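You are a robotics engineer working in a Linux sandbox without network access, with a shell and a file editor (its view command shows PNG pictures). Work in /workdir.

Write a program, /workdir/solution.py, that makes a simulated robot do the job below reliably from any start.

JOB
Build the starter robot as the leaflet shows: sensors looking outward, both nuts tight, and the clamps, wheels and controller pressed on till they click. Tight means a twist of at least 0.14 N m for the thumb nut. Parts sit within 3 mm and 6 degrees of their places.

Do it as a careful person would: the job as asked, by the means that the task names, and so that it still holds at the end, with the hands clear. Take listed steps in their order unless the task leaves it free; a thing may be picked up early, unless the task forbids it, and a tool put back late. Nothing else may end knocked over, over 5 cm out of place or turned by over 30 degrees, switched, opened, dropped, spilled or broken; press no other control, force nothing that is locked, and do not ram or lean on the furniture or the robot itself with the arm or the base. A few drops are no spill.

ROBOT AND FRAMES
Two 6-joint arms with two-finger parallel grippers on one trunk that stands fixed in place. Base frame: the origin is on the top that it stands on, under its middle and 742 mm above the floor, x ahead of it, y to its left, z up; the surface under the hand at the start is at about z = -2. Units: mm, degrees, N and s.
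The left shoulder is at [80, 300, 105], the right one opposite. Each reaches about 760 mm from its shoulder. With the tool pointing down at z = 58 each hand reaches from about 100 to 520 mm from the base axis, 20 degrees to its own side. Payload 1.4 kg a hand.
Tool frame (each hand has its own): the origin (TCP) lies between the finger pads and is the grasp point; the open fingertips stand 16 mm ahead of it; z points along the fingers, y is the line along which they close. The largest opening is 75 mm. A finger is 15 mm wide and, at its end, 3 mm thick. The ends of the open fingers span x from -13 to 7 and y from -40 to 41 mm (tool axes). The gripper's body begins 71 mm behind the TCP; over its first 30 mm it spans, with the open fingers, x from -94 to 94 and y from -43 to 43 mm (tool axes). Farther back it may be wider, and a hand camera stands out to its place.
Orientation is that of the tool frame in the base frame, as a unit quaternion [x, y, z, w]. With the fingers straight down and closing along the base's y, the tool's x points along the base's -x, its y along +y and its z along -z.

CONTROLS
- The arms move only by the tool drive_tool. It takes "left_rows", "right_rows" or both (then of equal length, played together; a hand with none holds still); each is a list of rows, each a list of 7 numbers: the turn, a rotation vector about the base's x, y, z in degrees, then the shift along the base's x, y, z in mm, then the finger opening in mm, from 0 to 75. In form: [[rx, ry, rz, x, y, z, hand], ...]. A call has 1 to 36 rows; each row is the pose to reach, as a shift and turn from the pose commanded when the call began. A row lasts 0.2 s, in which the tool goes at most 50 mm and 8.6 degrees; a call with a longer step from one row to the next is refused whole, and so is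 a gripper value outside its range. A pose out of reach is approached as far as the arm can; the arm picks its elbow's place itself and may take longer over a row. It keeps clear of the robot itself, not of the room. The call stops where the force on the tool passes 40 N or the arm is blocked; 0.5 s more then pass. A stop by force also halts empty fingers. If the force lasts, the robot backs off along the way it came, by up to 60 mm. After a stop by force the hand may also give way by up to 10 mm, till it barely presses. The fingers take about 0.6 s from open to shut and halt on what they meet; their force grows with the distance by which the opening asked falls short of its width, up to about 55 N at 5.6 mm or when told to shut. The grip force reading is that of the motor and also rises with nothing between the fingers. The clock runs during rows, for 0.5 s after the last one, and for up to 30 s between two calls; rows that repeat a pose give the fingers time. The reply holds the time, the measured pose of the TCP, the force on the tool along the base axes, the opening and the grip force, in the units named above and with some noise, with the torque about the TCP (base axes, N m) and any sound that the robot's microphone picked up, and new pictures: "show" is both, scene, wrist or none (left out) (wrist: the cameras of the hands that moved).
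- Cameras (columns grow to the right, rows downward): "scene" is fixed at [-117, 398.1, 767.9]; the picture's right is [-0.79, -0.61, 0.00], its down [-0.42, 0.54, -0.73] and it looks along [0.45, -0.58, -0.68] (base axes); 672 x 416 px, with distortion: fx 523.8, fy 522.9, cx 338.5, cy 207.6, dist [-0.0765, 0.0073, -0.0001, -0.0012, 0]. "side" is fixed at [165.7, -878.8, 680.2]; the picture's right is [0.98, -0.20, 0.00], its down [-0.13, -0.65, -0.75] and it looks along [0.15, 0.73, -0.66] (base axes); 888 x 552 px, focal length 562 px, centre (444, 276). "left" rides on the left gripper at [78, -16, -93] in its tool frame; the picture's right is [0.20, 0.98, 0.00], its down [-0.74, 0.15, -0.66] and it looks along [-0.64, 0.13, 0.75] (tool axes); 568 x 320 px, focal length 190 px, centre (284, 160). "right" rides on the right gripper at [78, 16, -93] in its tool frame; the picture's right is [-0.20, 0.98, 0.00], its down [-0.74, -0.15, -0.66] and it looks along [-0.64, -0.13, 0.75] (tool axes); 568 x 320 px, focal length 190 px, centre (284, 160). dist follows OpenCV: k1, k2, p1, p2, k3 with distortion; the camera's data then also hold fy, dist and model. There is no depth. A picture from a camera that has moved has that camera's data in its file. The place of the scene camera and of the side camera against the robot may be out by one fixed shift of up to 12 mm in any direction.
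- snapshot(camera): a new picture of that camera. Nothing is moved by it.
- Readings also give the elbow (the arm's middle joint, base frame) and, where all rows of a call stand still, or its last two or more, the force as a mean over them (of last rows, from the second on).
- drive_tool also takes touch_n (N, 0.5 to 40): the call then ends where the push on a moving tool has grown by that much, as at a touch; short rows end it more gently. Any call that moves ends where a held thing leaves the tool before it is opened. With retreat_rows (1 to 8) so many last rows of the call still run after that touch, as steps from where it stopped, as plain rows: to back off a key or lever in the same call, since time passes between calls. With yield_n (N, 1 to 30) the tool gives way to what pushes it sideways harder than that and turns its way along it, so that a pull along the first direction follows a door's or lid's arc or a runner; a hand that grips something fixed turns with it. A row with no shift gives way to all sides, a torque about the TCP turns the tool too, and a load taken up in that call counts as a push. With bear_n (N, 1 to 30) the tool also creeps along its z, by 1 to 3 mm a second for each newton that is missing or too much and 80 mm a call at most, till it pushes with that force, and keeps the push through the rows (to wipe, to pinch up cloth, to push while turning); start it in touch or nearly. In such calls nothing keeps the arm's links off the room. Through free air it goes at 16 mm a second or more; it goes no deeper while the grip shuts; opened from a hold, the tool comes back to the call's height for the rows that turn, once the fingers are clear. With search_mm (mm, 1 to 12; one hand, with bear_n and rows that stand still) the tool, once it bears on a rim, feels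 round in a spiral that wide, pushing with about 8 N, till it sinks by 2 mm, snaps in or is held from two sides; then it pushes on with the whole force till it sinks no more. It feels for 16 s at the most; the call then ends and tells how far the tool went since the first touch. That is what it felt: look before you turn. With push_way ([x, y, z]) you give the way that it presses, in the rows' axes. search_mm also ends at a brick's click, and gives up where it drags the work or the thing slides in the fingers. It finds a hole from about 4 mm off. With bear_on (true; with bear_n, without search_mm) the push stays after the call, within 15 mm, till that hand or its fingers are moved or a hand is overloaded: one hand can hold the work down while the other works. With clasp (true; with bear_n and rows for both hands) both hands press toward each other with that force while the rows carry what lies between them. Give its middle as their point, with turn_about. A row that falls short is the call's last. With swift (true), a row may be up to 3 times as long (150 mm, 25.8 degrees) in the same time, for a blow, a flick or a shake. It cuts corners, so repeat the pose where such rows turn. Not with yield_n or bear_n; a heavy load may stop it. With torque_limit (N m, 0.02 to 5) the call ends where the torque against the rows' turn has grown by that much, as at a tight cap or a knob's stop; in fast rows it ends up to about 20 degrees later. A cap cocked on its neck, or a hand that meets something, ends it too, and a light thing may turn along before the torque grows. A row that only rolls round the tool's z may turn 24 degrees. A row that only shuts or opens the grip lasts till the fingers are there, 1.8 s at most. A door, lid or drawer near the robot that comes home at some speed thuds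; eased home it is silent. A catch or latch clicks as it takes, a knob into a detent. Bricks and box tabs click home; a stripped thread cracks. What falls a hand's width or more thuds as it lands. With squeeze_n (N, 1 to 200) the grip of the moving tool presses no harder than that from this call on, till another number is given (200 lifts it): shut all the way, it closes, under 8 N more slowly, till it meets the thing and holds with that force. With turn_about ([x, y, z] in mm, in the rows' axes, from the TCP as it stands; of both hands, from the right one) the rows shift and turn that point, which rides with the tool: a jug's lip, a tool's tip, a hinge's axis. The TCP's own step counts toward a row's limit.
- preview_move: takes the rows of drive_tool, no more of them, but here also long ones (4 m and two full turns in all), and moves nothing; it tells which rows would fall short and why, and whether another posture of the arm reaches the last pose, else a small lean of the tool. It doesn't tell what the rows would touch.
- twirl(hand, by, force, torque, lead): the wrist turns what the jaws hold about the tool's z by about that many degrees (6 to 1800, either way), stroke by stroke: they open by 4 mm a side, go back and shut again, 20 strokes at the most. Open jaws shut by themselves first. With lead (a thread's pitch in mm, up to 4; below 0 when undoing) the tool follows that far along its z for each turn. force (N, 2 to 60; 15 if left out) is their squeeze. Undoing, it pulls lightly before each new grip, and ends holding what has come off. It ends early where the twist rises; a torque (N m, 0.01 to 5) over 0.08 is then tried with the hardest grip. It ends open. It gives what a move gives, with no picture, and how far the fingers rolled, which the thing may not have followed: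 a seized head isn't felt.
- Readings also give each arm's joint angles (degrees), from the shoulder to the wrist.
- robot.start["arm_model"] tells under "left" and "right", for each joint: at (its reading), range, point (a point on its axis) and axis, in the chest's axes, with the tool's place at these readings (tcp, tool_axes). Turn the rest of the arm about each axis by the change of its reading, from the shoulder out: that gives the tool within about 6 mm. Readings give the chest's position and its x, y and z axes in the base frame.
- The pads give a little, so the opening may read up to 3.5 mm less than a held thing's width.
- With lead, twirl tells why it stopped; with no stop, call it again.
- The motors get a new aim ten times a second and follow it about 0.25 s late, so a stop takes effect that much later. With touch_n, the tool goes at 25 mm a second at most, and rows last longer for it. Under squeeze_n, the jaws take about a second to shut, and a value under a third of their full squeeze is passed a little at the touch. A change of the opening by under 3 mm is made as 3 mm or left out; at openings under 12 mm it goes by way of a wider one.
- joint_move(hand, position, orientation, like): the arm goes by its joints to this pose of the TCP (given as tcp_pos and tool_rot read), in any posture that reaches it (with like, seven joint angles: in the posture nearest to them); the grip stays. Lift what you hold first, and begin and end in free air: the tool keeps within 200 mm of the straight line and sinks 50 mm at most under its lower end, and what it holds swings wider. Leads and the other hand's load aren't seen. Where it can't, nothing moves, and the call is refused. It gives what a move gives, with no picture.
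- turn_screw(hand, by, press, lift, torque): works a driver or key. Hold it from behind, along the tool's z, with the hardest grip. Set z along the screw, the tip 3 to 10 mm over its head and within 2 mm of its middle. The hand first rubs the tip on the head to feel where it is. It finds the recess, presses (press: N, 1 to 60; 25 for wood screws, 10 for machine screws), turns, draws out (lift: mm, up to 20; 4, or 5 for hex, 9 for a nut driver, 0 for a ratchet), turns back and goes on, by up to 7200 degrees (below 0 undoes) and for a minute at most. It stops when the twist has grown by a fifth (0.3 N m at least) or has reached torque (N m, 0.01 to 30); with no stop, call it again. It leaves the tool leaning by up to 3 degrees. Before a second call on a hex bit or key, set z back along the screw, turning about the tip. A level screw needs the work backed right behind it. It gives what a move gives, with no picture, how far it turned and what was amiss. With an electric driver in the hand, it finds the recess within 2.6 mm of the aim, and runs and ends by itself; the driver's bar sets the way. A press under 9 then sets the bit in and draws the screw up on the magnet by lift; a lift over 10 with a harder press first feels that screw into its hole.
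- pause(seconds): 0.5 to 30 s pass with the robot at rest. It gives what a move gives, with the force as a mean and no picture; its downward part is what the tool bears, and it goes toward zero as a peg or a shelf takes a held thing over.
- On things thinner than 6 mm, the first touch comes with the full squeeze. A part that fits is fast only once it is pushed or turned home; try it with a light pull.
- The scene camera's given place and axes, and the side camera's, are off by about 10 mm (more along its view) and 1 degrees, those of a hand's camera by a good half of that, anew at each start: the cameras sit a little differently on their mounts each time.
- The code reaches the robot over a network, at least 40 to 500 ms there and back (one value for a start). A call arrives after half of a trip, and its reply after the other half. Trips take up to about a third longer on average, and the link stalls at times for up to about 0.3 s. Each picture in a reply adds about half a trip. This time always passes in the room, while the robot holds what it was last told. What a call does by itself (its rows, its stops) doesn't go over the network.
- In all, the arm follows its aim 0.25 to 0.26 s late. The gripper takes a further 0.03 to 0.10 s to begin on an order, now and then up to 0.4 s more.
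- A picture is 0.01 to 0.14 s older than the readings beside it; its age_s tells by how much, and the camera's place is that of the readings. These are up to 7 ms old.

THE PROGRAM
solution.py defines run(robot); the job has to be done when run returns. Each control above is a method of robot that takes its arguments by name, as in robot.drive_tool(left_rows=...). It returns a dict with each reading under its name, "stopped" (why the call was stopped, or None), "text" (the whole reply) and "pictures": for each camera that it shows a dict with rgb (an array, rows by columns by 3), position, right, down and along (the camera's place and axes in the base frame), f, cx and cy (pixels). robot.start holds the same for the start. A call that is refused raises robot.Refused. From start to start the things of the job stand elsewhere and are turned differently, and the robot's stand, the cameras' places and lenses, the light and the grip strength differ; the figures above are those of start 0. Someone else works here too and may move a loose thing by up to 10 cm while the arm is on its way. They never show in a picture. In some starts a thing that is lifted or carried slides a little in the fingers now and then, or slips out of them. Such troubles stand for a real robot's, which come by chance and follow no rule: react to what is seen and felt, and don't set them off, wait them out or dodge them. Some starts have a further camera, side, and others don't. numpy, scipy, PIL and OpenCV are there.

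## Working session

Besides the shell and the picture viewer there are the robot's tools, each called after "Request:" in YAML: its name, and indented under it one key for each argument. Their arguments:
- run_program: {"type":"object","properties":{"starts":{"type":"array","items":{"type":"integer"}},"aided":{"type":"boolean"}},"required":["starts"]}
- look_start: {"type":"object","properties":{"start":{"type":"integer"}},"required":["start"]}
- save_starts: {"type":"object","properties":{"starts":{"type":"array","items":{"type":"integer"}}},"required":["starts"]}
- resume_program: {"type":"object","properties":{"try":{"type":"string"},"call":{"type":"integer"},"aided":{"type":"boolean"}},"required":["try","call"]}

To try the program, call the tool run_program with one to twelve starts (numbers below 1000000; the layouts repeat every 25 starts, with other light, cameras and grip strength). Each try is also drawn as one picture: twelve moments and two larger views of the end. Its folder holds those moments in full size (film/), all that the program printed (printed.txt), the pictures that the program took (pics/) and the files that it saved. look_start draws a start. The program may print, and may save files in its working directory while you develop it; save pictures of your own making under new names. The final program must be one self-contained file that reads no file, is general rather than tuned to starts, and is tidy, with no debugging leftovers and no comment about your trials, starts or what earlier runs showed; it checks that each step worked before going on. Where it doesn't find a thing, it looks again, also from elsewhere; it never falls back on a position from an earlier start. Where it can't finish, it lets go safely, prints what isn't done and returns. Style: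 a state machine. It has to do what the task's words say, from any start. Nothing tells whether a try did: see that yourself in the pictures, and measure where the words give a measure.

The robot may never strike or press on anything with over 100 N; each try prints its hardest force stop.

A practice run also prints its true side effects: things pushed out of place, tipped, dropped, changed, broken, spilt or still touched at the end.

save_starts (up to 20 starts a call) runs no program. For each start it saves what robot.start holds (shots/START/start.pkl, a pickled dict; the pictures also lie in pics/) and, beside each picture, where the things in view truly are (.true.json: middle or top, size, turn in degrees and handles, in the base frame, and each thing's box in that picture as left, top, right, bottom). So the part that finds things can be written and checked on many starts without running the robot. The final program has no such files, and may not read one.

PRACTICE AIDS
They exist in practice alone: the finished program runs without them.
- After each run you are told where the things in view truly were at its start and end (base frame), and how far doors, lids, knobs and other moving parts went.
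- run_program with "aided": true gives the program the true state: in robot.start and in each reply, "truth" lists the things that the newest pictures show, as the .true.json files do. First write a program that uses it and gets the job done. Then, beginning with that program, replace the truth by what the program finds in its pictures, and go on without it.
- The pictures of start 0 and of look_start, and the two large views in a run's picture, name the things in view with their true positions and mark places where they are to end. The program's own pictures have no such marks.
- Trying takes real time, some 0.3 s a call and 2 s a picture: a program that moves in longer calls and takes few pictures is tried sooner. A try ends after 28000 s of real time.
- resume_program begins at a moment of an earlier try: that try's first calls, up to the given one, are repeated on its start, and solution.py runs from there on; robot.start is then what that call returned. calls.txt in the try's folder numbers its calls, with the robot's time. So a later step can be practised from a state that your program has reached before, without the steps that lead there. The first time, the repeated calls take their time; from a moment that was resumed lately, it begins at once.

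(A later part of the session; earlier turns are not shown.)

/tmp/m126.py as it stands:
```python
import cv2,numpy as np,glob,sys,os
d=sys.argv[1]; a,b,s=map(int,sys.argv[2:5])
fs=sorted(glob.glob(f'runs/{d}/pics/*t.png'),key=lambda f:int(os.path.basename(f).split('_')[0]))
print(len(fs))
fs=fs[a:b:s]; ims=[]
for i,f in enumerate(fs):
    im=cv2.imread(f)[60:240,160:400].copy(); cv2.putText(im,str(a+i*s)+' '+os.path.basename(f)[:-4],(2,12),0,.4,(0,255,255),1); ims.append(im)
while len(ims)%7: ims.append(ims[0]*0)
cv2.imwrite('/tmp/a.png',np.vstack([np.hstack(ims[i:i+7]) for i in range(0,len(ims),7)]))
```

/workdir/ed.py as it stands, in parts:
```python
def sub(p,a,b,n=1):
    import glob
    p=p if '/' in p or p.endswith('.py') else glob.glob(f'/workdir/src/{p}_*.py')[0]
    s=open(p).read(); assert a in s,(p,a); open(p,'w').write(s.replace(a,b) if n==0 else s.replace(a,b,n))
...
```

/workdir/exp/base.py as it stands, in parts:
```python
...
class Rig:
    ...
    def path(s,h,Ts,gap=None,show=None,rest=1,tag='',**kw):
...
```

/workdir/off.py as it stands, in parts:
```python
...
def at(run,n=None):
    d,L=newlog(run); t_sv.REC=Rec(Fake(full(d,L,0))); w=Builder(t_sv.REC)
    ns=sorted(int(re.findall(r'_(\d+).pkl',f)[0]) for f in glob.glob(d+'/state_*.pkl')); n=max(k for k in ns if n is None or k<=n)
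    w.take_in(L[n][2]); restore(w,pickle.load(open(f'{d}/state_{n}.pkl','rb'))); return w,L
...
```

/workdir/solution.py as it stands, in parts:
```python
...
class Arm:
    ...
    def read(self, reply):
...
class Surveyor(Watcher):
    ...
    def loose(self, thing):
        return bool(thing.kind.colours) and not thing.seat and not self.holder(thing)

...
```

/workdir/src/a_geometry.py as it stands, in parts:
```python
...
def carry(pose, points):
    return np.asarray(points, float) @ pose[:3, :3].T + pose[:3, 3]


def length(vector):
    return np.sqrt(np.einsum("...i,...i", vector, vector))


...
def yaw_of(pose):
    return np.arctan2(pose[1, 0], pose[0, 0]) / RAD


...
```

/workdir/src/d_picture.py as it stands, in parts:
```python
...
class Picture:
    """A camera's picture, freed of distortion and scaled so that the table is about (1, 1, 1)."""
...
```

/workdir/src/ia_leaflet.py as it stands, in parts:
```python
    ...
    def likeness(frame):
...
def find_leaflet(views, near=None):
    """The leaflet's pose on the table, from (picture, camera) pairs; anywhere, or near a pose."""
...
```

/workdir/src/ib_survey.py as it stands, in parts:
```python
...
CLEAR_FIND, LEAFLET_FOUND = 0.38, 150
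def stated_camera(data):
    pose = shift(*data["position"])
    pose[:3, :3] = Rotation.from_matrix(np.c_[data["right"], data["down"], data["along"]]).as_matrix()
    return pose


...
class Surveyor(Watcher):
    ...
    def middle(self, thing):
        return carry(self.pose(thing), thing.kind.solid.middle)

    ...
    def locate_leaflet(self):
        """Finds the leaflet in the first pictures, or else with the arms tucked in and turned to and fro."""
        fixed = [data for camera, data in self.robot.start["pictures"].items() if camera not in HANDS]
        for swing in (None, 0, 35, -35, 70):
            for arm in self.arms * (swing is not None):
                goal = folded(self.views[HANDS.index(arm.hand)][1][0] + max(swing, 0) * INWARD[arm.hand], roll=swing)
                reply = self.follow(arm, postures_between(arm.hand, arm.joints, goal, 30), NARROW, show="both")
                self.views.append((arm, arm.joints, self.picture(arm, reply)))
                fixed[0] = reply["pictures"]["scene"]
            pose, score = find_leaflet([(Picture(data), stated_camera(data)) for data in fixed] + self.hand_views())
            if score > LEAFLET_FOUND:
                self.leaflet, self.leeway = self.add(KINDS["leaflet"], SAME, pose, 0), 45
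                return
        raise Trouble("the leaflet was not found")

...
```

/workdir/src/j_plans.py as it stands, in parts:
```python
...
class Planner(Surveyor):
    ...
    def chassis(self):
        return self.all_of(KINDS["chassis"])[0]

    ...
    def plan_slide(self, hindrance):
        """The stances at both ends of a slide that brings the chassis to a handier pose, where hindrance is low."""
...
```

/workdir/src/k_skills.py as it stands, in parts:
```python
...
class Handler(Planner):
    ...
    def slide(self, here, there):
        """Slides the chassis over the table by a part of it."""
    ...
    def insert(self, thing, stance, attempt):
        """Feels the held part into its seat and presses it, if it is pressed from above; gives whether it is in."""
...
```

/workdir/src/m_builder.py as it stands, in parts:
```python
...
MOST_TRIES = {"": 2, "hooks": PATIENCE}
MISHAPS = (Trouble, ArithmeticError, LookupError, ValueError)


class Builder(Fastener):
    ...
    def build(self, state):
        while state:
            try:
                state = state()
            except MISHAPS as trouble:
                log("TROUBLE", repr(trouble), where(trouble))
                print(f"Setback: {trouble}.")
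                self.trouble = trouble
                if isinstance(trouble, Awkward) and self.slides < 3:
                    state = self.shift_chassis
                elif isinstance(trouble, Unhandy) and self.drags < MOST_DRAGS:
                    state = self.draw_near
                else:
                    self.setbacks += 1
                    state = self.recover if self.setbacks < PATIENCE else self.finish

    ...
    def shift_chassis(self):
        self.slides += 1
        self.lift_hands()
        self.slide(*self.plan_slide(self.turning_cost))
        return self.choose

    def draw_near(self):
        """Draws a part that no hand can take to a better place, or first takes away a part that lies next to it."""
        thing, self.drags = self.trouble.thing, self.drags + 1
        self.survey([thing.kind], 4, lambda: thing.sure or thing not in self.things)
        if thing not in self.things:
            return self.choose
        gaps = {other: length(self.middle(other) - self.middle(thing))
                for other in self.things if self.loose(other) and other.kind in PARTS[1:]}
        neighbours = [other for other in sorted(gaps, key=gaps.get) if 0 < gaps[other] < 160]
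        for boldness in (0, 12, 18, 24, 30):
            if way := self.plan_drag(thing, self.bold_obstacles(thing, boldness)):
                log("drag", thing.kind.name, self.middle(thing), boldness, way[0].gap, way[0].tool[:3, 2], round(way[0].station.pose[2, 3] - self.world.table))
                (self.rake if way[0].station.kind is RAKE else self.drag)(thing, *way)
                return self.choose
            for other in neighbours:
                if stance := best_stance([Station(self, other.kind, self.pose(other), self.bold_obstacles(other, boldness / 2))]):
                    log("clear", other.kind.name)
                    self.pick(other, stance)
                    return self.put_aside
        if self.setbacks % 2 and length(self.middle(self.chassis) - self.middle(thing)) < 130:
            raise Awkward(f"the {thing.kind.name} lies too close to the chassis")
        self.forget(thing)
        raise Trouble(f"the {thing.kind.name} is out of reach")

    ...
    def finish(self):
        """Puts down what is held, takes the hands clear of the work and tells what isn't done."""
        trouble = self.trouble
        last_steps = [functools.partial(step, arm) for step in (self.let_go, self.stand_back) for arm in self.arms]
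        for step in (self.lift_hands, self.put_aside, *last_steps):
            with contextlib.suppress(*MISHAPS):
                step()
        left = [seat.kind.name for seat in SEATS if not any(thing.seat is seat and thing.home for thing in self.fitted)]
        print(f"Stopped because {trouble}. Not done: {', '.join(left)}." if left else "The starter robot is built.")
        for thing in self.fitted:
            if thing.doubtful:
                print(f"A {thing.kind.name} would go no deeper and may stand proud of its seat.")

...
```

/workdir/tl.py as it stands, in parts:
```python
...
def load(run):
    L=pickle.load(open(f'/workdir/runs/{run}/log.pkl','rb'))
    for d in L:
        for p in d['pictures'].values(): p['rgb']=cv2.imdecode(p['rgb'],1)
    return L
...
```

View /tmp/a.png

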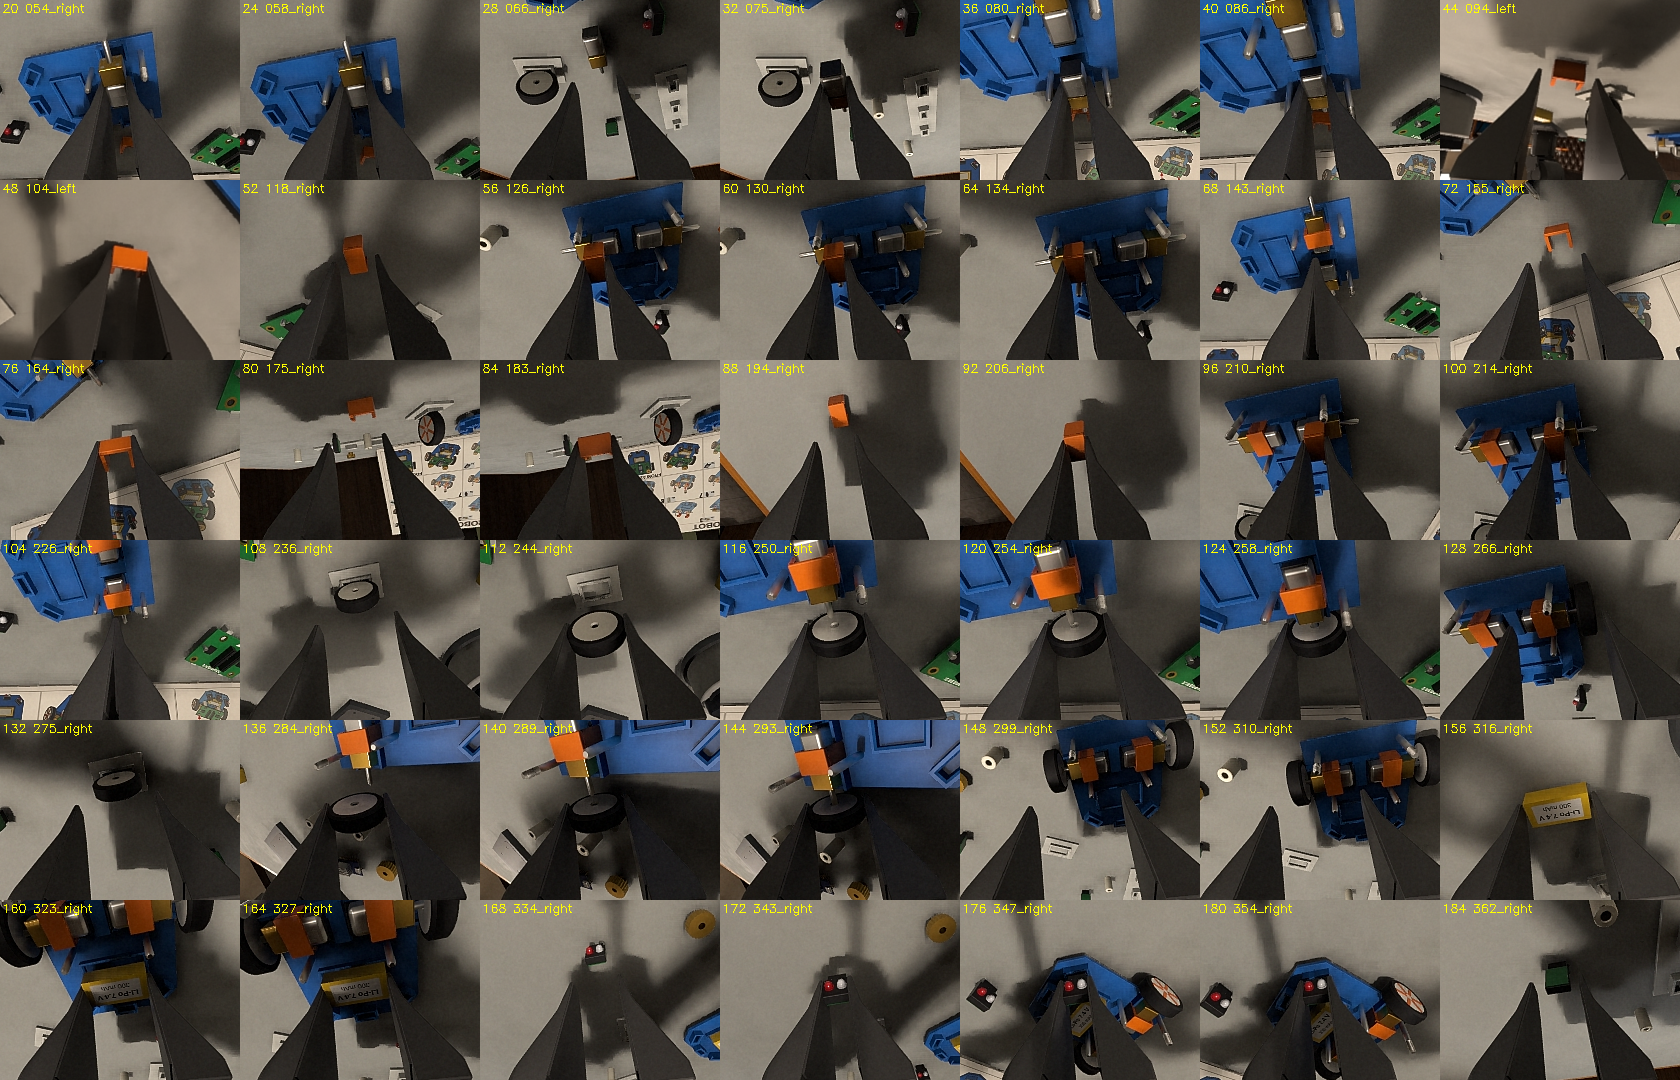

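```bash
cd /workdir && python3 /tmp/m126.py 067_start126 194 488 7; sed -n 330,400p src/k_skills.py
```

```text
488
        hover = shift(z=25) @ self.seat_tool(thing, stance, seat.entry + 3)
        self.watch(arm, self.travel(arm, arm.joints_for(hover), show="wrist"), self.chassis)
        for attempt in range(6):
            self.aside = 0.6 * scatter(attempt) * (-1) ** self.setbacks
            self.line_up(thing, stance)
            if attempt == 5:
                raise Trouble(f"the {thing.kind.name} does not go in")
            if self.insert(thing, stance, attempt):
                break
        height = 0 if thing.home else min(self.seat_height(thing, stance), seat.snug + 3)
        thing.place, thing.offset, thing.seat = self.chassis.place, shift(*np.multiply(seat.way, height)) @ seat.pose, seat
        thing.tries = 0
        self.fitted.append(thing)
        self.release(arm, stance.grasp.pinch.width)
        self.inspect(arm, thing)

    def inspect(self, arm, thing):
        """Draws the hand off a fitted part and sees whether that is in its seat, and how deep."""
        support, seat = self.touch_look(arm, self.withdraw(arm), thing)[thing], thing.seat
        thing.tries += 1
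        if thing.kind is KINDS["motor"]:
            thing.home = support > 0.4 and -2 < thing.proud < 1.1 + 0.3 * thing.tries
        elif not seat.hold:
            thing.home = (support > 0.36 or thing.tries > 1) and abs(thing.proud) < HOME + 0.2 + 0.3 * (thing.tries + thing.home)
        elif seat.hold != "thread":
            thing.home = self.clicked or (thing.tries > 3 and support > SEEN and abs(thing.proud) < 1)
        log(" fitted", thing.kind.name, thing.home, round(thing.proud, 1), round(support, 2), truth(self, thing))
        wedged = seat.snug and not seat.hold and thing.tries > 2 and support > SEEN and thing.proud < seat.snug + 0.8
        if thing.home or wedged:
            thing.home, thing.doubtful, thing.offset = True, thing.proud > 3, seat.pose
        elif support < SEEN / 2 and thing.tries > 2:
            raise Lost(thing)
```

View /tmp/a.png

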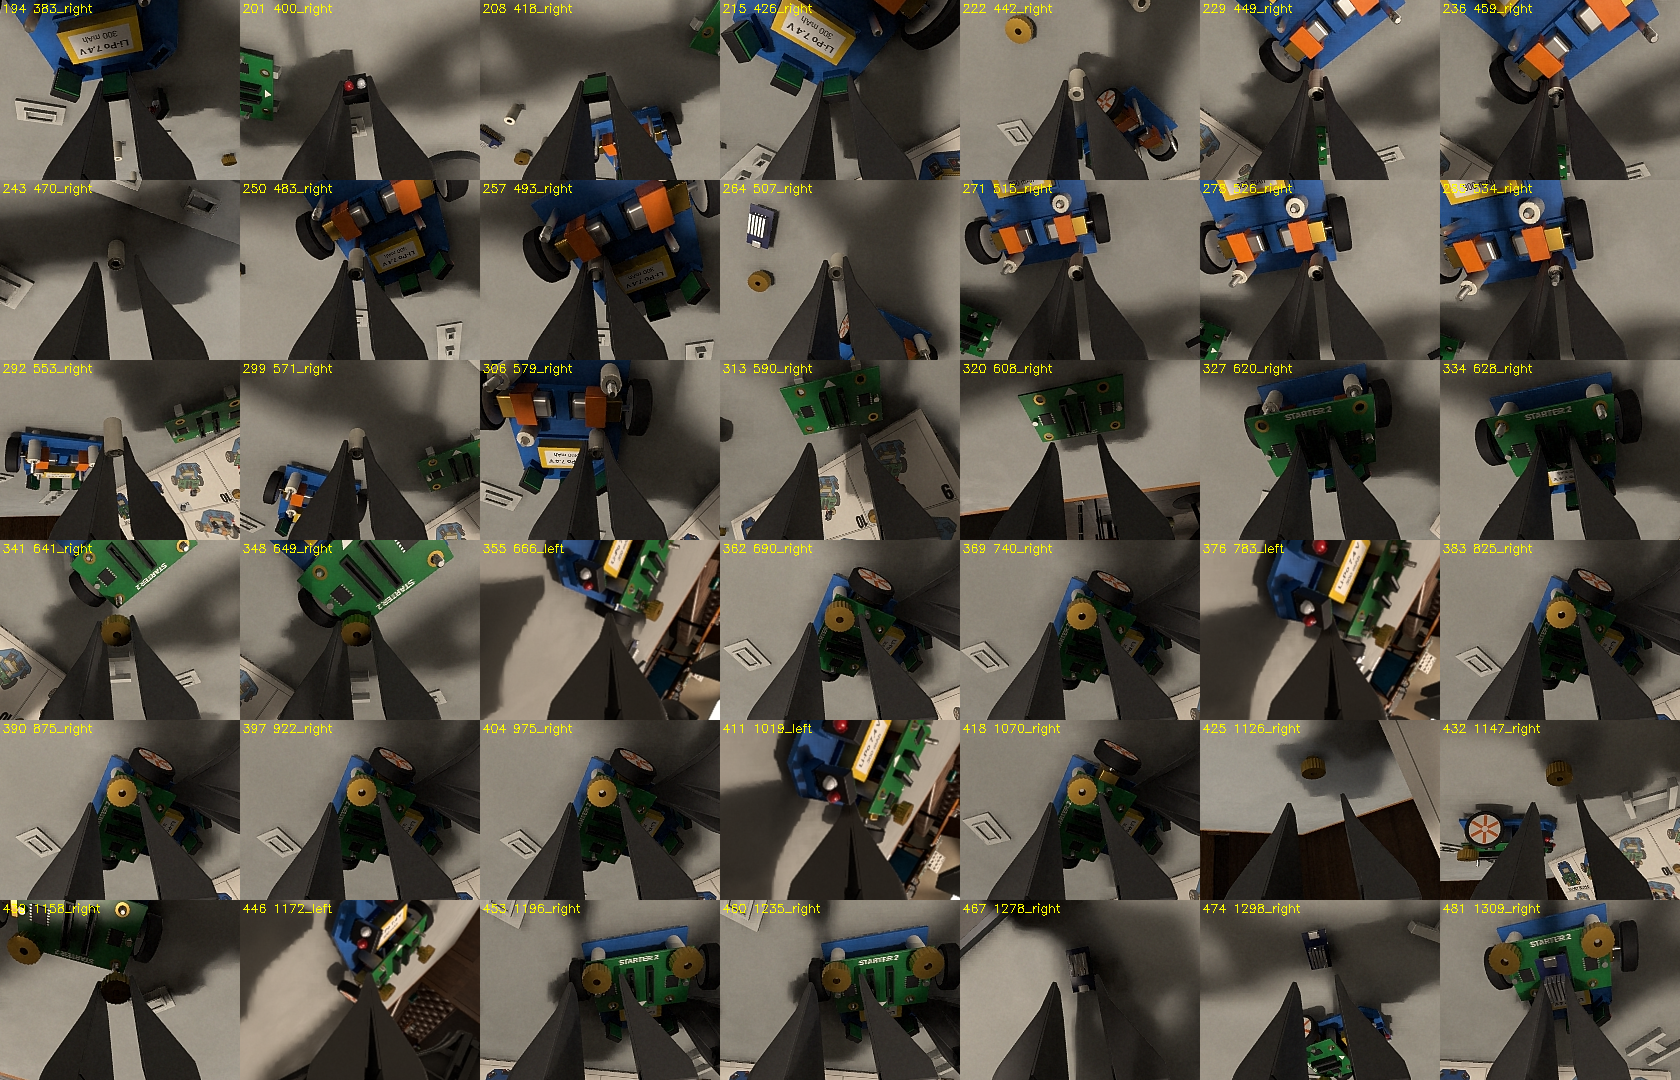

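```bash
cd /workdir && cat > /tmp/m2.py <<'E'
import cv2,numpy as np,glob,sys,os,json
d=sys.argv[1]; ids=list(map(int,sys.argv[2:]))
fs=sorted(glob.glob(f'runs/{d}/pics/*t.png'),key=lambda f:int(os.path.basename(f).split('_')[0]))
ims=[]
for i in ids:
    f=fs[i]
    im=cv2.resize(cv2.imread(f)[40:220,170:400],None,fx=1.5,fy=1.5,interpolation=cv2.INTER_CUBIC); im=(255*(im/255.)**.65).astype(np.uint8); cv2.putText(im,str(i)+' '+os.path.basename(f)[:-4],(2,12),0,.4,(0,255,255),1); ims.append(im)
    j=json.load(open(f[:-3]+'json')); print(i,os.path.basename(f),j['position'],j['along'])
while len(ims)%5: ims.append(ims[0]*0)
cv2.imwrite('/tmp/a.png',np.vstack([np.hstack(ims[i:i+5]) for i in range(0,len(ims),5)]))
E
python3 /tmp/m2.py 067_start126 356 358 360 404 405 406 407 408 409 410 411 412 413 414 415 416 417 418 419 420; grep -n "BRACE" src/*.py; sed -n '1,3p' runs/067_start126/calls.txt; wc -l runs/067_start126/calls.txt
```

```text
356 667_left.png [354.6, -42.8, 98.8] [-0.4808, -0.7798, -0.4008]
358 674_right.png [210.7, -222.6, 190.5] [0.6854, 0.0606, -0.7257]
360 677_right.png [212.2, -219.5, 152.1] [0.6961, 0.062, -0.7152]
404 975_right.png [205.6, -216.6, 154.8] [0.7036, -0.0086, -0.7105]
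405 983_right.png [206.1, -216.2, 155.7] [0.7038, -0.0116, -0.7104]
406 993_right.png [206.3, -216.5, 155.2] [0.7028, -0.0041, -0.7114]
407 1001_right.png [206.1, -216.4, 155.6] [0.7013, -0.0042, -0.7128]
408 1010_right.png [205.0, -217.5, 155.7] [0.704, -0.0009, -0.7102]
409 1016_left.png [364.7, -36.2, 114.5] [-0.5435, -0.7298, -0.4147]
410 1017_left.png [355.1, -48.1, 101.4] [-0.4475, -0.8048, -0.39]
411 1019_left.png [357.6, -64.4, 89.3] [-0.4406, -0.806, -0.3953]
412 1022_right.png [216.4, -236.4, 190.9] [0.6914, 0.0875, -0.7171]
413 1023_right.png [215.2, -232.8, 171.3] [0.6977, 0.0995, -0.7095]
414 1025_right.png [213.5, -231.8, 150.1] [0.701, 0.0906, -0.7075]
415 1044_right.png [214.3, -233.6, 156.7] [0.6944, 0.0961, -0.7131]
416 1053_right.png [216.7, -234.4, 156.9] [0.695, 0.0993, -0.7121]
417 1063_right.png [216.7, -234.2, 156.9] [0.6936, 0.1009, -0.7132]
418 1070_right.png [217.0, -234.8, 157.0] [0.6912, 0.1045, -0.7151]
419 1078_right.png [217.3, -233.8, 157.3] [0.6907, 0.0975, -0.7165]
420 1087_right.png [216.7, -233.0, 157.0] [0.6924, 0.0953, -0.7153]
src/f_kit.py:181:BRACE = Kind("top of the chassis", 0, MOTOR, twins=spins("z", 18),
src/f_kit.py:186:BRACE_SPOTS = [shift(side * x, y, PLATE) for side in (-1, 1) for x, y in ((33, -17), (37, -10))]
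src/l_fastening.py:61:        stations = [Station(self, BRACE, self.pose(self.chassis) @ spot, self.obstacles()) for spot in BRACE_SPOTS]
1 6.0 s joint_move
2 7.8 s drive_tool
3 10.2 s drive_tool
1260 runs/067_start126/calls.txt
```

View /tmp/a.png

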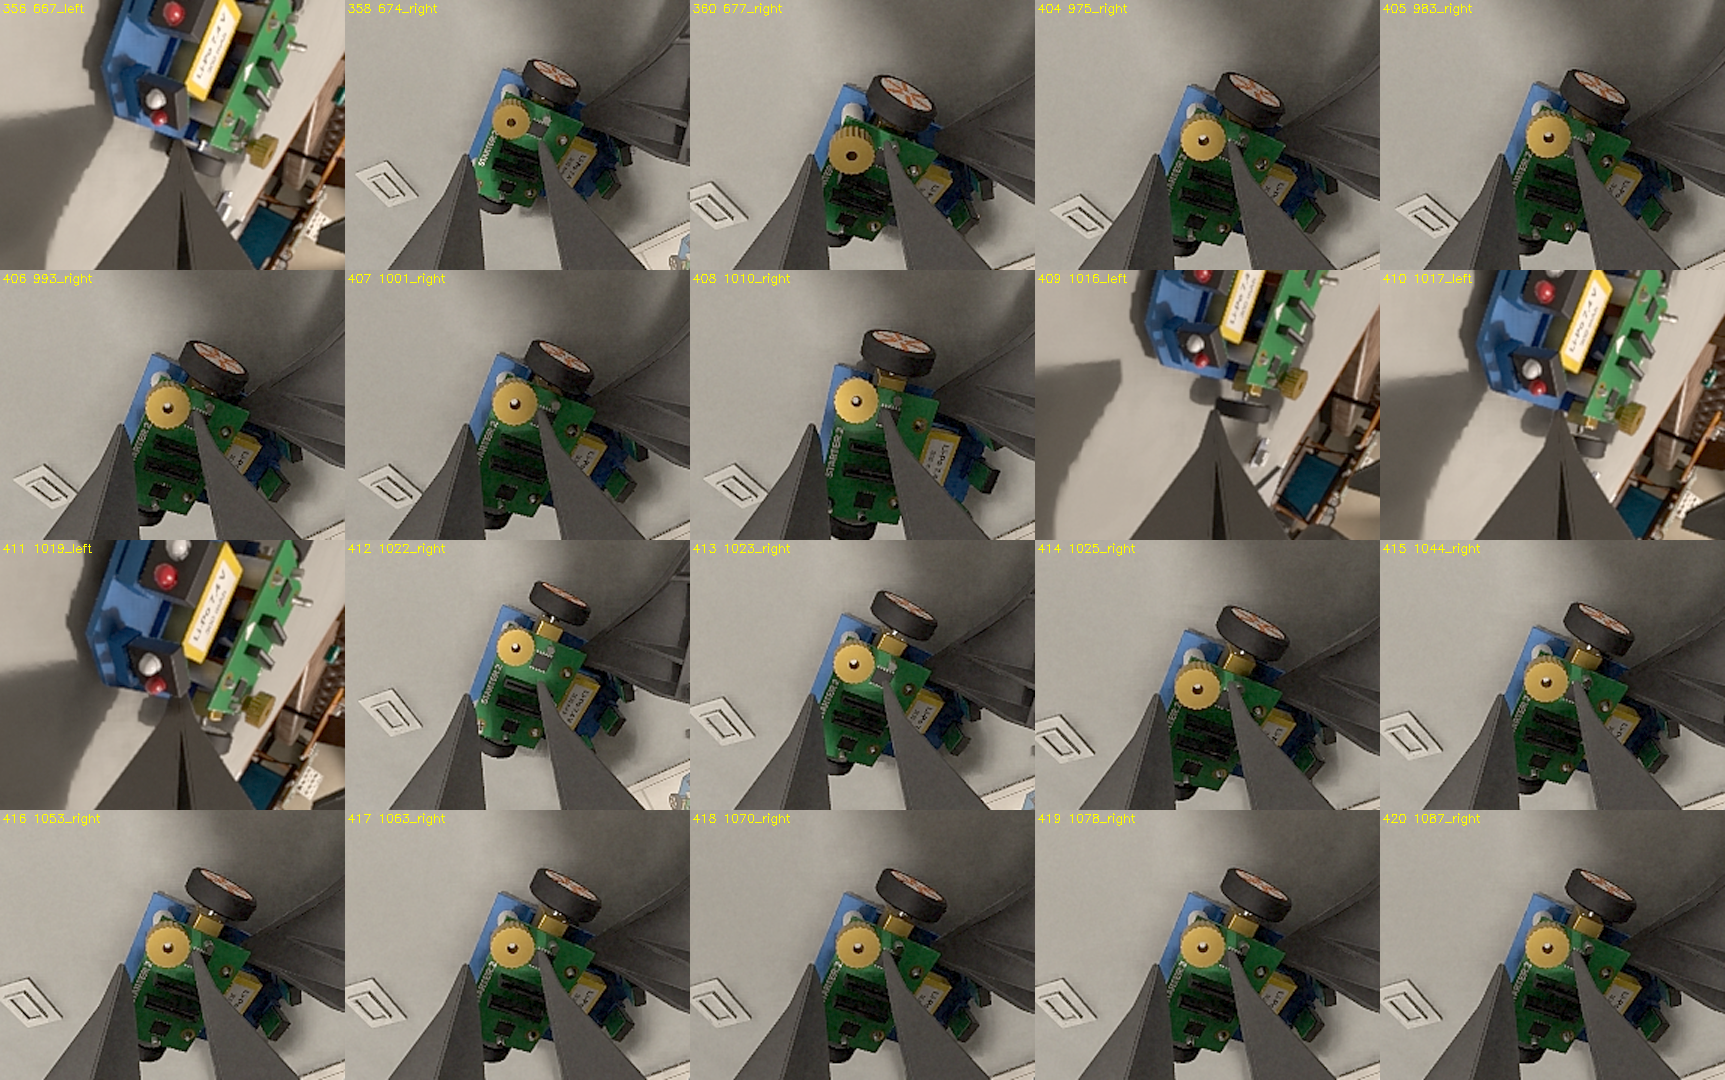

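```bash
cd /workdir && cat > /tmp/e1.py <<'E'
import sys; sys.path.insert(0,'/workdir')
from ed import *
sub('src/ib_survey.py','''or else with the arms tucked in and turned to and fro."""''','''or else with the arms tucked in and turned; more views need less likeness."""''')
sub('src/ib_survey.py','for swing in (None, 0, 35, -35, 70):','for swing, share in ((None, 1), (0, 0.75), (35, 0.55), (-35, 0.45), (70, 0.3)):')
sub('src/ib_survey.py','''            if score > LEAFLET_FOUND:
                self.leaflet, self.leeway''','''            if score > share * LEAFLET_FOUND:
                self.leaflet, self.leeway''')
sub('m','MISHAPS = (Trouble, ArithmeticError, LookupError, ValueError)\n','')
sub('m','except MISHAPS as trouble','except Exception as trouble')
sub('m','contextlib.suppress(*MISHAPS)','contextlib.suppress(Exception)')
sub('m','''        self.lift_hands()
        return self.choose

    def lift_hands''','''        self.lift_hands()
        return self.choose if self.leaflet else self.orient

    def lift_hands''')
E
python3 /tmp/e1.py; grep -n "MISHAPS\|leeway\|refine_leaflet" src/*.py
cat > /tmp/t131.py <<'E'
import sys; sys.path.insert(0,'/workdir')
from tl import *
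import json
d='runs/067_start131/pics/'
def P(n):
    p=json.load(open(d+n+'.json')); p['rgb']=cv2.imread(d+n+'.png')[...,::-1].copy(); return (Picture(p),stated_camera(p))
H=[P('000_left'),P('000_right')]
for l,r in (('003','005'),('006','007'),('008','009'),('010','011')):
    H+=[P(l+'_left'),P(r+'_right')]
    pose,s=find_leaflet([P(r+'_scene'),P('000_side')]+H); print(pose[:3,3],yaw_of(pose),s,flush=True)
p2,s=find_leaflet(H,pose); print(p2[:3,3],yaw_of(p2),s)
E
time timeout 100 python3 /tmp/t131.py; sed -n 150,260p src/ib_survey.py
```

```text
src/h_room.py:60:        self.setbacks = self.slides = self.drags = self.stops = self.drops = self.leeway = 0
src/h_room.py:99:        obstacles += [(kind, pose @ shift(x, -self.leeway)) for kind, pose in obstacles
src/h_room.py:100:                      for x in (-self.leeway, self.leeway) if x and kind.name == "leaflet"]
src/ib_survey.py:60:                self.leaflet, self.leeway = self.add(KINDS["leaflet"], SAME, pose, 0), 45
src/ib_survey.py:88:    def refine_leaflet(self, leeway):
src/ib_survey.py:89:        """Fits the leaflet to the best views of it; from then on the arms give it this leeway."""
src/ib_survey.py:94:            self.leeway = min(self.leeway, leeway)
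src/ib_survey.py:231:            if self.leeway and count in (3, 6, 10):
src/ib_survey.py:232:                self.refine_leaflet(60 / count)
src/ib_survey.py:238:            interest = np.r_[interest, 3 * (self.leeway > 30)]
src/m_builder.py:42:        self.refine_leaflet(0)
[462.76  73.83   0.  ] -78.0 127.11089
[462.76  73.83   0.  ] -78.0 135.10283
[462.76  73.83   0.  ] -78.0 130.36308
[462.76  73.83   0.  ] -78.0 151.04274
[463.46  69.89   0.  ] -80.0 119.58639
                     for kind in kinds for find in view.finds(kind, self.likely_rests(kind))]
        clear = []
        for find in sorted(finds, key=lambda find: -find.score - find.support - min(find.kind.solid.radius, 30) / 100):
            if any(length(unit(find.middle) * length(other.middle) - other.middle) <
                   0.75 * max(find.kind.solid.radius, min(other.kind.solid.radius, 45)) for other in clear):
                continue
            if find.support > CLEAR_FIND and find.shown > 0.7 and find.hue > 0:
                clear.append(find)
            elif find.support > 0.3 and find.hue > 0.3 and len(self.all_of(find.kind)) < find.kind.count:
                self.unseen *= 1 + 3 * around(carry(arm.camera, find.middle), 20)
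        return clear, view, kinds

    def surprise(self, arm, find, thing):
        """The slopes, weight and size of the turn and shift from where a thing is expected to a find."""
        middle, found = self.middle(thing), arm.camera @ find.pose
        slopes = self.world.slopes(arm.hand, arm.joints, thing.place, shift(*middle))[2:]
        sight_line, period = np.r_[0, unit(carry(arm.camera, find.middle) - arm.camera[:3, 3])], thing.kind.period(find.rest)
        yaw = (yaw_of(found @ inv(self.pose(thing))) + period / 2) % period - period / 2
        alike = find.rest is thing.offset and abs(yaw) < 30
        weight = np.diag([alike * (period > 45) / 7 ** 2, *[1 / 2.5 ** 2] * 3]) - np.outer(sight_line, sight_line) / 2.51 ** 2
        return slopes, weight, np.r_[yaw, carry(arm.camera, find.middle) - middle], alike

    def oddness(self, arm, find, thing):
        slopes, weight, miss, _ = self.surprise(arm, find, thing)
        return miss @ np.linalg.solve(np.eye(4) + weight @ slopes @ self.world.cov @ slopes.T, weight @ miss)

    def credit(self, arm, find, thing):
        """Learns from a find that shows this thing."""
        slopes, weight, miss, alike = self.surprise(arm, find, thing)
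        self.world.learn(slopes, weight, weight @ miss)
        worth = np.clip((find.support - 0.3) / 0.15, 0, 1.5) * min(250 / length(find.middle), 1) ** 2
        thing.belief, thing.lead = min(thing.belief + worth, 2.3), min(thing.lead + (1 if alike else -1) * find.lead * worth, 0.3)
        if thing.lead < 0:
            thing.offset, thing.lead = find.rest, -thing.lead
            self.world.put(thing.place, arm.camera @ find.pose @ inv(find.rest), (3, 3, 7))

    def scan(self, arm, reply):
        """Takes in the parts that the picture of a reply shows, and doubts those that it should show and doesn't."""
        picture = self.picture(arm, reply)
        self.views.append((arm, arm.joints, picture))
        self.unseen *= 1 - 0.8 * self.sharpness(arm, arm.tool)
        finds, view, kinds = self.spot(arm, picture)
        self.odd, self.shown = view.clutter(CELLS) + (self.odd, self.shown)
        missed = [thing for thing in self.things if self.loose(thing) and thing.kind in kinds]
        while finds:
            pairs = [(self.oddness(arm, find, thing), find, thing) for find in finds for thing in missed if thing.kind is find.kind]
            _, find, thing = min(pairs + [(20, finds[0], None)], key=lambda pair: pair[0])
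            finds.remove(find)
            missed = [other for other in missed if other is not thing]
            self.credit(arm, find, thing or self.add(find.kind, find.rest, arm.camera @ find.pose, (200, 200, 40)))
        for thing in missed:
            thing.belief -= 0.7 * view.shows(carry(inv(arm.camera), self.middle(thing)))
        self.weed(missed)

    def weed(self, missed):
        """Forgets things that are disbelieved, one too many of their kind, or a piece of a larger one."""
        for kind in KINDS.values():
            ranked = sorted(self.all_of(kind), key=lambda thing: -thing.belief - 9 * (not self.loose(thing)) + 0.1 * (thing in missed))
            larger = [other for other in self.things if other.kind.solid.radius > kind.solid.radius + 5 and other.belief > 1]
            for index, thing in enumerate(ranked):
                within = any(other.kind.solid.distance(carry(inv(self.pose(other)), [self.middle(thing)]), 9) < 3 and
                             (other not in missed or thing in missed) for other in larger)
                if self.loose(thing) and (thing.belief < 0 or within or (index >= kind.count and ranked[kind.count - 1].sure)):
                    self.things.remove(thing)

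    def lacking(self, kinds):
        return [kind for kind in kinds if sum(thing.sure for thing in self.all_of(kind)) < kind.count]

    def at_hand(self, kind):
        """Whether a loose part of this kind is known for sure."""
        return any(thing.sure and self.loose(thing) for thing in self.all_of(kind))

    def unused(self, tool):
        """Whether the table has not been looked at from about this pose lately."""
        return all(length(apart(tool, old)) > 30 for old in self.used[-70:])

    def survey(self, kinds, looks, enough=lambda: False):
        """Looks from one place after another till all parts of these kinds are known for sure, or enough is."""
        for count in range(looks):
            if not self.lacking(kinds) or enough():
                break
            if self.leeway and count in (3, 6, 10):
                self.refine_leaflet(60 / count)
            if count in (0, 3, 6, 10):
                viewpoints = self.viewpoints()
            interest = self.unseen * self.kit_area(CELLS) * np.maximum(40 * self.unexplained() - 5, 1)
            interest *= any(len(self.all_of(kind)) < kind.count for kind in kinds)
            interest += sum(4 * around(self.middle(thing), 15) for thing in self.things if thing.kind in kinds and not thing.sure)
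            interest = np.r_[interest, 3 * (self.leeway > 30)]
            arm, tool, _ = max(viewpoints, key=lambda view: view[2] @ interest * self.unused(view[1]))
            self.used.append(tool)
            with contextlib.suppress(Trouble):
                self.scan(arm, self.travel(arm, arm.joints_for(tool), None if arm.held else NARROW, show="wrist"))


real	0m38.250s
user	1m10.396s
sys	0m4.568s
```

```bash
cd /workdir && cat runs/067_start134/printed.txt | uniq -c; for s in 127 128 129 130 132 133 135 136 137; do echo "-- $s $(wc -l < runs/067_start$s/calls.txt)"; uniq -c runs/067_start$s/printed.txt; done
```

```text
      1 Setback: no hand gets at the place of the motor.
     18 Setback: no hand can take the motor.
      1 Stopped because no hand can take the motor. Not done: motor, clamp, clamp, wheel, wheel, battery, sensor, sensor, sensor, spacer, spacer, spacer, spacer, deck, nut, nut, controller.
-- 127 1084
      1 Setback: the clamp is not where it was.
      1 Setback: the two hands have no room at the nut.
      1 The starter robot is built.
-- 128 985
      1 Setback: the spacer is not where it was.
      3 Setback: the two hands have no room at the nut.
      1 The starter robot is built.
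-- 129 999
      1 Setback: no hand can take the spacer.
      1 Setback: something keeps the fingers from the spacer.
      1 Setback: no hand can take the spacer.
      1 Setback: something keeps the fingers from the spacer.
      1 Setback: no hand can take the spacer.
      1 Setback: the deck is not where it was.
      1 Setback: the two hands have no room at the nut.
      2 Setback: the controller is not where it was.
      1 The starter robot is built.
-- 130 854
      1 Setback: the two hands have no room at the nut.
      1 The starter robot is built.
-- 132 1076
      2 Setback: the two hands have no room at the nut.
      1 The starter robot is built.
-- 133 1029
      1 Setback: something is in the way of the spacer.
      1 Setback: the spacer is not where it was.
      1 Setback: no hand can take the spacer.
      1 Setback: something keeps the fingers from the spacer.
      2 Setback: the two hands have no room at the nut.
      1 The starter robot is built.
-- 135 1033
      1 Setback: no hand gets at the place of the wheel.
      1 Setback: the spacer is not where it was.
      2 Setback: the two hands have no room at the nut.
      1 The starter robot is built.
-- 136 1094
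      1 Setback: no hand gets at the place of the wheel.
      2 Setback: the two hands have no room at the nut.
      1 The starter robot is built.
-- 137 1204
      1 Setback: the clamp is not where it was.
      1 Setback: no hand gets at the place of the wheel.
      1 Setback: the sensor does not come to lie right.
      1 Setback: the two hands have no room at the nut.
      1 Setback: no hand can take the nut.
      1 The starter robot is built.
```

View /workdir/runs/067_start134/film.png

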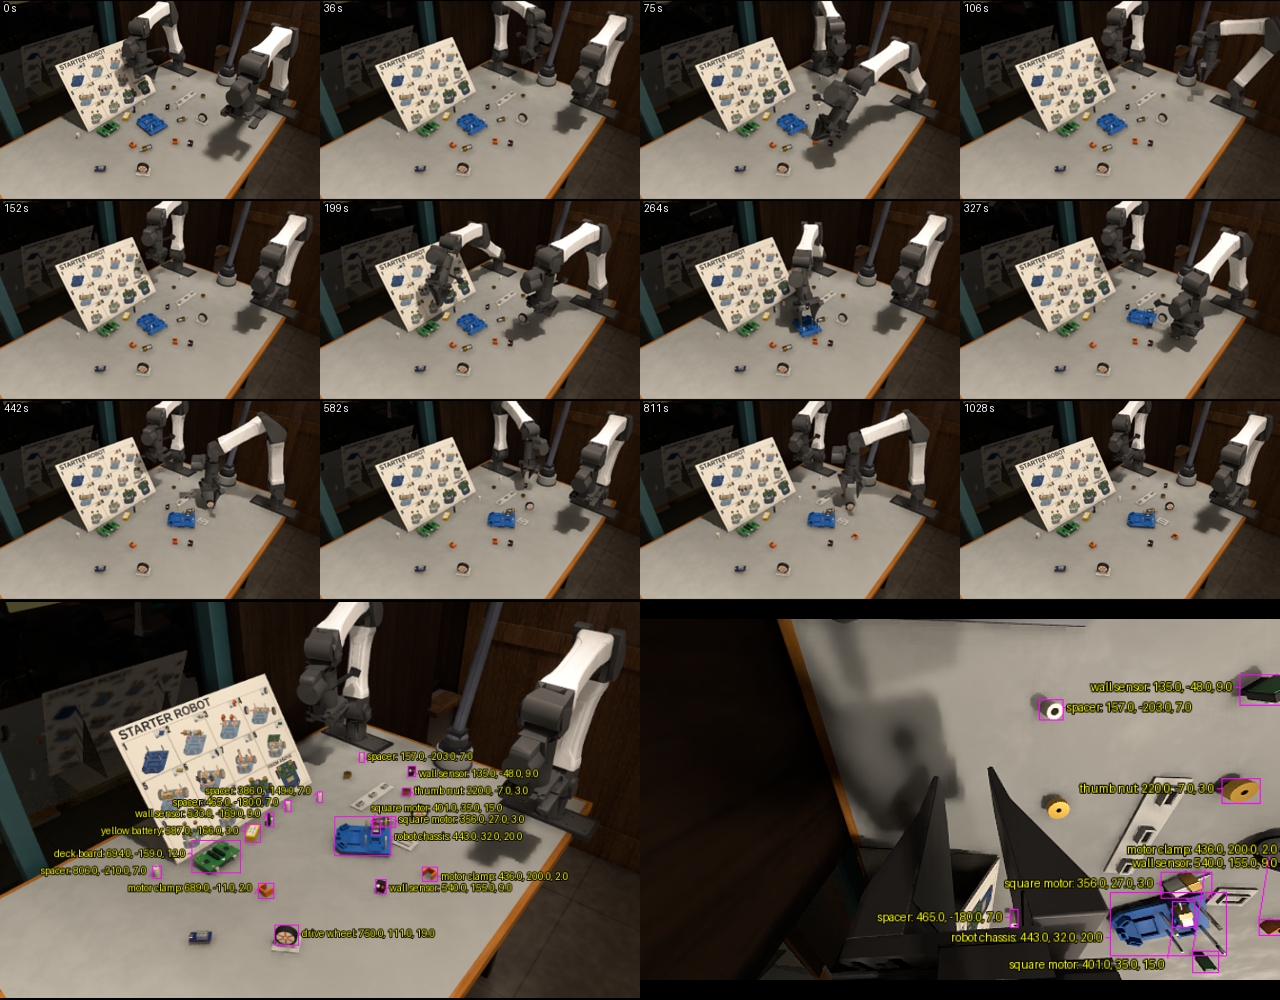

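```bash
cd /workdir && grep -n "def plan_slide" -A48 src/j_plans.py; grep -n "def plan(" -A42 src/j_plans.py
```

```text
232:    def plan_slide(self, hindrance):
233-        """The stances at both ends of a slide that brings the chassis to a handier pose, where hindrance is low."""
234-        handle = next((thing for thing in self.fitted if thing.kind is KINDS["deck"]), self.chassis)
235-        built, start = [self.chassis, *self.fitted], self.pose(self.chassis)
236-        offset, steps = inv(start) @ self.pose(handle), np.arange(-150, 151, 15)
237-        moves = [(shift(x, y) @ start @ turn(z=yaw), np.hypot(x, y) / 60 + abs(yaw) / 90)
238-                 for x in steps for y in steps for yaw in range(-105, 106, 15) if np.hypot(x, y) + abs(yaw) >= 30]
239-        rooms = self.room_at(np.vstack([carry(pose, ELBOW_ROOM) for pose, _ in moves]), *built).reshape(len(moves), -1).min(1)
240-        costs = [cost + awkwardness(pose) + max(25 - room, 0) ** 2 / 30 for (pose, cost), room in zip(moves, rooms)]
241-        moves = [(costs[index], moves[index][0]) for index in np.argsort(costs)]
242-        moves = moves[:200] + moves[200:3000:6]
243-        swept = [carry(between(start, pose, share), FOOTPRINT) for _, pose in moves for share in np.linspace(0, 1, 9)]
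244-        rooms = self.room_at(np.reshape(swept, (-1, 3)), *built).reshape(-1, 9, len(FOOTPRINT)).min(2)
245-        tight = np.maximum(np.minimum(rooms[:, 0], 16) - rooms.min(1), 0) ** 2 / 12 + 4 * (rooms[:, 1:] < 4).sum(1) ** 2
246-        obstacles = self.obstacles(*built)
247-        goals = [Station(self, handle.kind, moves[index][1] @ offset, obstacles, moves[index][0] + tight[index])
248-                 for index in np.argsort([cost for cost, _ in moves] + tight)[:200]]
249-        here = Station(self, handle.kind, start @ offset, self.obstacles(handle))
250-        here.surcharge([np.inf if arm.held else 0 for arm in self.arms])
251-        least, stances = np.inf, None
252-        for _ in range(16):
253-            cost, ends = first_carry([here], goals)
254-            if cost >= least:
255-                break
256-            goal = ends[1].station.pose
257-            least, stances = min((least, stances), (cost + hindrance(goal @ inv(offset)), ends), key=lambda way: way[0])
258-            goals = [other for other in goals if length(apart(goal, other.pose) * (3, 3, 3, 1, 1, 1)) > 40]
259-        if not stances:
260-            raise Trouble("the chassis cannot be brought to a handier place")
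261-        log("slide", stances[0].arm.hand, apart(start, stances[1].station.pose @ inv(offset)), round(awkwardness(start)), round(awkwardness(stances[1].station.pose @ inv(offset))), round(stances[1].cost), round(least))
262-        return stances
263-
264-    def stance_at(self, kind, pose, *ignored):
265-        """The best stance for taking hold of a part at this pose."""
266-        if stance := best_stance([Station(self, kind, pose, self.obstacles(*ignored))]):
267-            return stance
268-        raise Awkward(f"no hand gets at the {kind.name}")
269-
270-    def drag_cost(self, thing, step):
271-        """How far from the arms and how near to tall things a part gets by this step, and how close it passes others."""
272-        points, over = carry(self.pose(thing), thing.kind.skeleton), self.middle(thing)[None] + step + (0, 0, 100)
273-        tall = min(FIXTURES.distance(over, 150), LEAFLET.distance(carry(inv(self.pose(self.leaflet)), over), 150))
274-        rooms = self.room_at(np.vstack(np.linspace(points, points + step, 6)), thing).reshape(6, -1).min(1)
275-        far = np.maximum(remoteness(over) - np.array([500, 650]), 0).sum()
276-        return far - tall - min(rooms[-1], 25) + 3 * np.maximum(6 - rooms, 0).sum()
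277-
278-    def tip_pinch(self, thing, obstacles):
279-        """The stance in which the very fingertips pinch the near side of a part, or None."""
280-        points, stations = carry(self.pose(thing), thing.kind.skeleton), []
320:    def plan(self, seats):
321-        """The part to take next for one of these seats, and the stances to take it and to put it."""
322-        kind = seats[0].kind
323-        starts = ({InHand(arm): arm.held for arm in self.arms if arm.held} or
324-                  {Station(self, kind, self.pose(thing), self.obstacles(thing), 5 * (not thing.sure)): thing
325-                   for thing in self.all_of(kind) if self.loose(thing)})
326-        goals, relays = self.seat_stations(seats), None
327-        if not first_carry(goals, goals)[1]:
328-            raise Awkward(f"no hand gets at the place of the {kind.name}")
329-        cost, stances = first_carry(list(starts), goals)
330-        for stops in (1, 2, 3):
331-            if cost > (RELAY_COST + 8) * stops ** 2:
332-                relays = relays or self.relays(kind)
333-                cost, stances = min((cost, stances), first_carry(list(starts), goals, relays, stops), key=lambda way: way[0])
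334-        if not stances:
335-            thing = max(starts.values(), key=lambda thing: thing.belief)
336-            raise Trouble(f"the {kind.name} cannot be brought to its place") if self.holder(thing) else Unhandy(thing)
337-        log("plan", kind.name, round(cost), stances[0].arm.hand, self.middle(starts[stances[0].station])[:2], stances[1].station.pose[:2, 3], tilts(stances))
338-        return starts[stances[0].station], *stances
339-
340-
```

```bash
cd /workdir && grep -n "except Exception\|else self.orient\|share \* LEAFLET" src/*.py; cat > /tmp/e2.py <<'E'
import sys; sys.path.insert(0,'/workdir')
from ed import *
sub('m','''        gaps = {other: length(self.middle(other) - self.middle(thing))
''','''        if self.drags % 4 == 3 and self.cramping(thing, self.pose(self.chassis)) > 10:
            self.lift_hands()
            self.slide(*self.plan_slide(functools.partial(self.cramping, thing)))
            return self.choose
        gaps = {other: length(self.middle(other) - self.middle(thing))
''')
sub('m','''    def draw_near(self):
        """Draws a part that no hand can take to a better place, or first takes away a part that lies next to it."""''','''    def cramping(self, thing, chassis):
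        """How much the chassis at this pose is in the way of taking a loose part."""
        return max(170 - length(carry(chassis, self.chassis.kind.solid.middle) - self.middle(thing)), 0) / 5

    def draw_near(self):
        """Draws a part that no hand can take to a better place, or first takes away what lies next to it."""''')
E
grep -q "def cramping" src/m_builder.py || python3 /tmp/e2.py; python3 fin.py; sed -n 1,60p off.py; ls runs | grep ^064 | head -3; ls runs/$(ls runs | grep ^064 | head -1) | grep state | head -30 | tr '\n' ' '
```

```text
src/ib_survey.py:59:            if score > share * LEAFLET_FOUND:
src/m_builder.py:19:            except Exception as trouble:
src/m_builder.py:178:        return self.choose if self.leaflet else self.orient
unused top []
unused attrs set()
2826 lines; over 140: 0
# offline restore: from off import *; w,L=at('039_start12',33)
from t_sv import *
import t_sv
def at(run,n=None):
    d,L=newlog(run); t_sv.REC=Rec(Fake(full(d,L,0))); w=Builder(t_sv.REC)
    ns=sorted(int(re.findall(r'_(\d+).pkl',f)[0]) for f in glob.glob(d+'/state_*.pkl')); n=max(k for k in ns if n is None or k<=n)
    w.take_in(L[n][2]); restore(w,pickle.load(open(f'{d}/state_{n}.pkl','rb'))); return w,L
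def show(w):
    print('; '.join(f"{t.kind.name} {w.middle(t)[:2].round().astype(int).tolist()} {yaw_of(w.pose(t)):.0f}{'' if t.sure or not w.loose(t) else '?'}{'' if t.offset is SAME else '*'}" for t in w.things if not t.seat))
import tl,time
tl.log=lambda *a:print(*a); tl.tilts=tilts
def why(w,arm,T,gap=14,obs=None,load=None):
    b=w.clearance(arm,T,gap,[],load); return round(float(b),1),[(ob[0].name,round(float(v),1)) for ob in (w.obstacles() if obs is None else obs) if (v:=w.clearance(arm,T,gap,[ob],load))<min(b,3)]
def whys(w,s,k=6):
    for side in (0,1):
      c=s.costs[side]
      for j in np.argsort(c.ravel())[:k]:
        i,tw=np.unravel_index(j,c.shape); p=s.kind.grasps[i].pinch; tool=w.over_floor(s.tools[i,tw],p)
        if np.isfinite(c[i,tw]): print(side,round(c[i,tw],1),p.width,tool[:3,2],round(tool[2,3]-s.tools[i,tw,2,3],1),[why(w,w.arms[side],T,p.width+3 if s.seat else p.gap,s.obstacles) for T in (tool,s.hovers[i,tw])])
tl.save=lambda w:0
064_start113
064_start114
064_start115
state_122.pkl state_134.pkl state_152.pkl state_171.pkl state_194.pkl state_203.pkl state_228.pkl state_239.pkl state_261.pkl state_272.pkl state_298.pkl state_32.pkl state_324.pkl state_347.pkl state_368.pkl state_392.pkl state_419.pkl state_452.pkl state_481.pkl state_514.pkl state_537.pkl state_55.pkl state_564.pkl state_586.pkl state_598.pkl state_608.pkl state_759.pkl state_784.pkl state_79.pkl state_882.pkl 
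```

```bash
cd /workdir && cat > /tmp/t3.py <<'E'
import sys; sys.path.insert(0,'/workdir')
from off import *
w,L=at('064_start113',55)
if not hasattr(w,'failed'): w.failed=[]
th=min((t for t in w.things if w.loose(t) and t is not w.chassis),key=lambda t:length(w.middle(t)-w.middle(w.chassis)))
print(th.kind.name,w.cramping(th,w.pose(w.chassis)))
a,b=w.plan_slide(functools.partial(w.cramping,th)); print(w.cramping(th,b.station.pose))
E
timeout 120 python3 /tmp/t3.py 2>&1 | tail -5; python3 fin.py; cp solution.py exp/final_v2.txt; python3 -c "
import ast;ast.parse(open('solution.py').read())"; grep -n "log(\|truth\|pickle\|open(" solution.py | head
```

```text
spacer 5.3521676593302745
slide left [  -0.   -0. -105.  -30. -120.    0.] 95 15 21 21
0.0
unused top []
unused attrs set()
2826 lines; over 140: 0
369:    return np.log(colours + 0.06) @ OPPONENT.T
```

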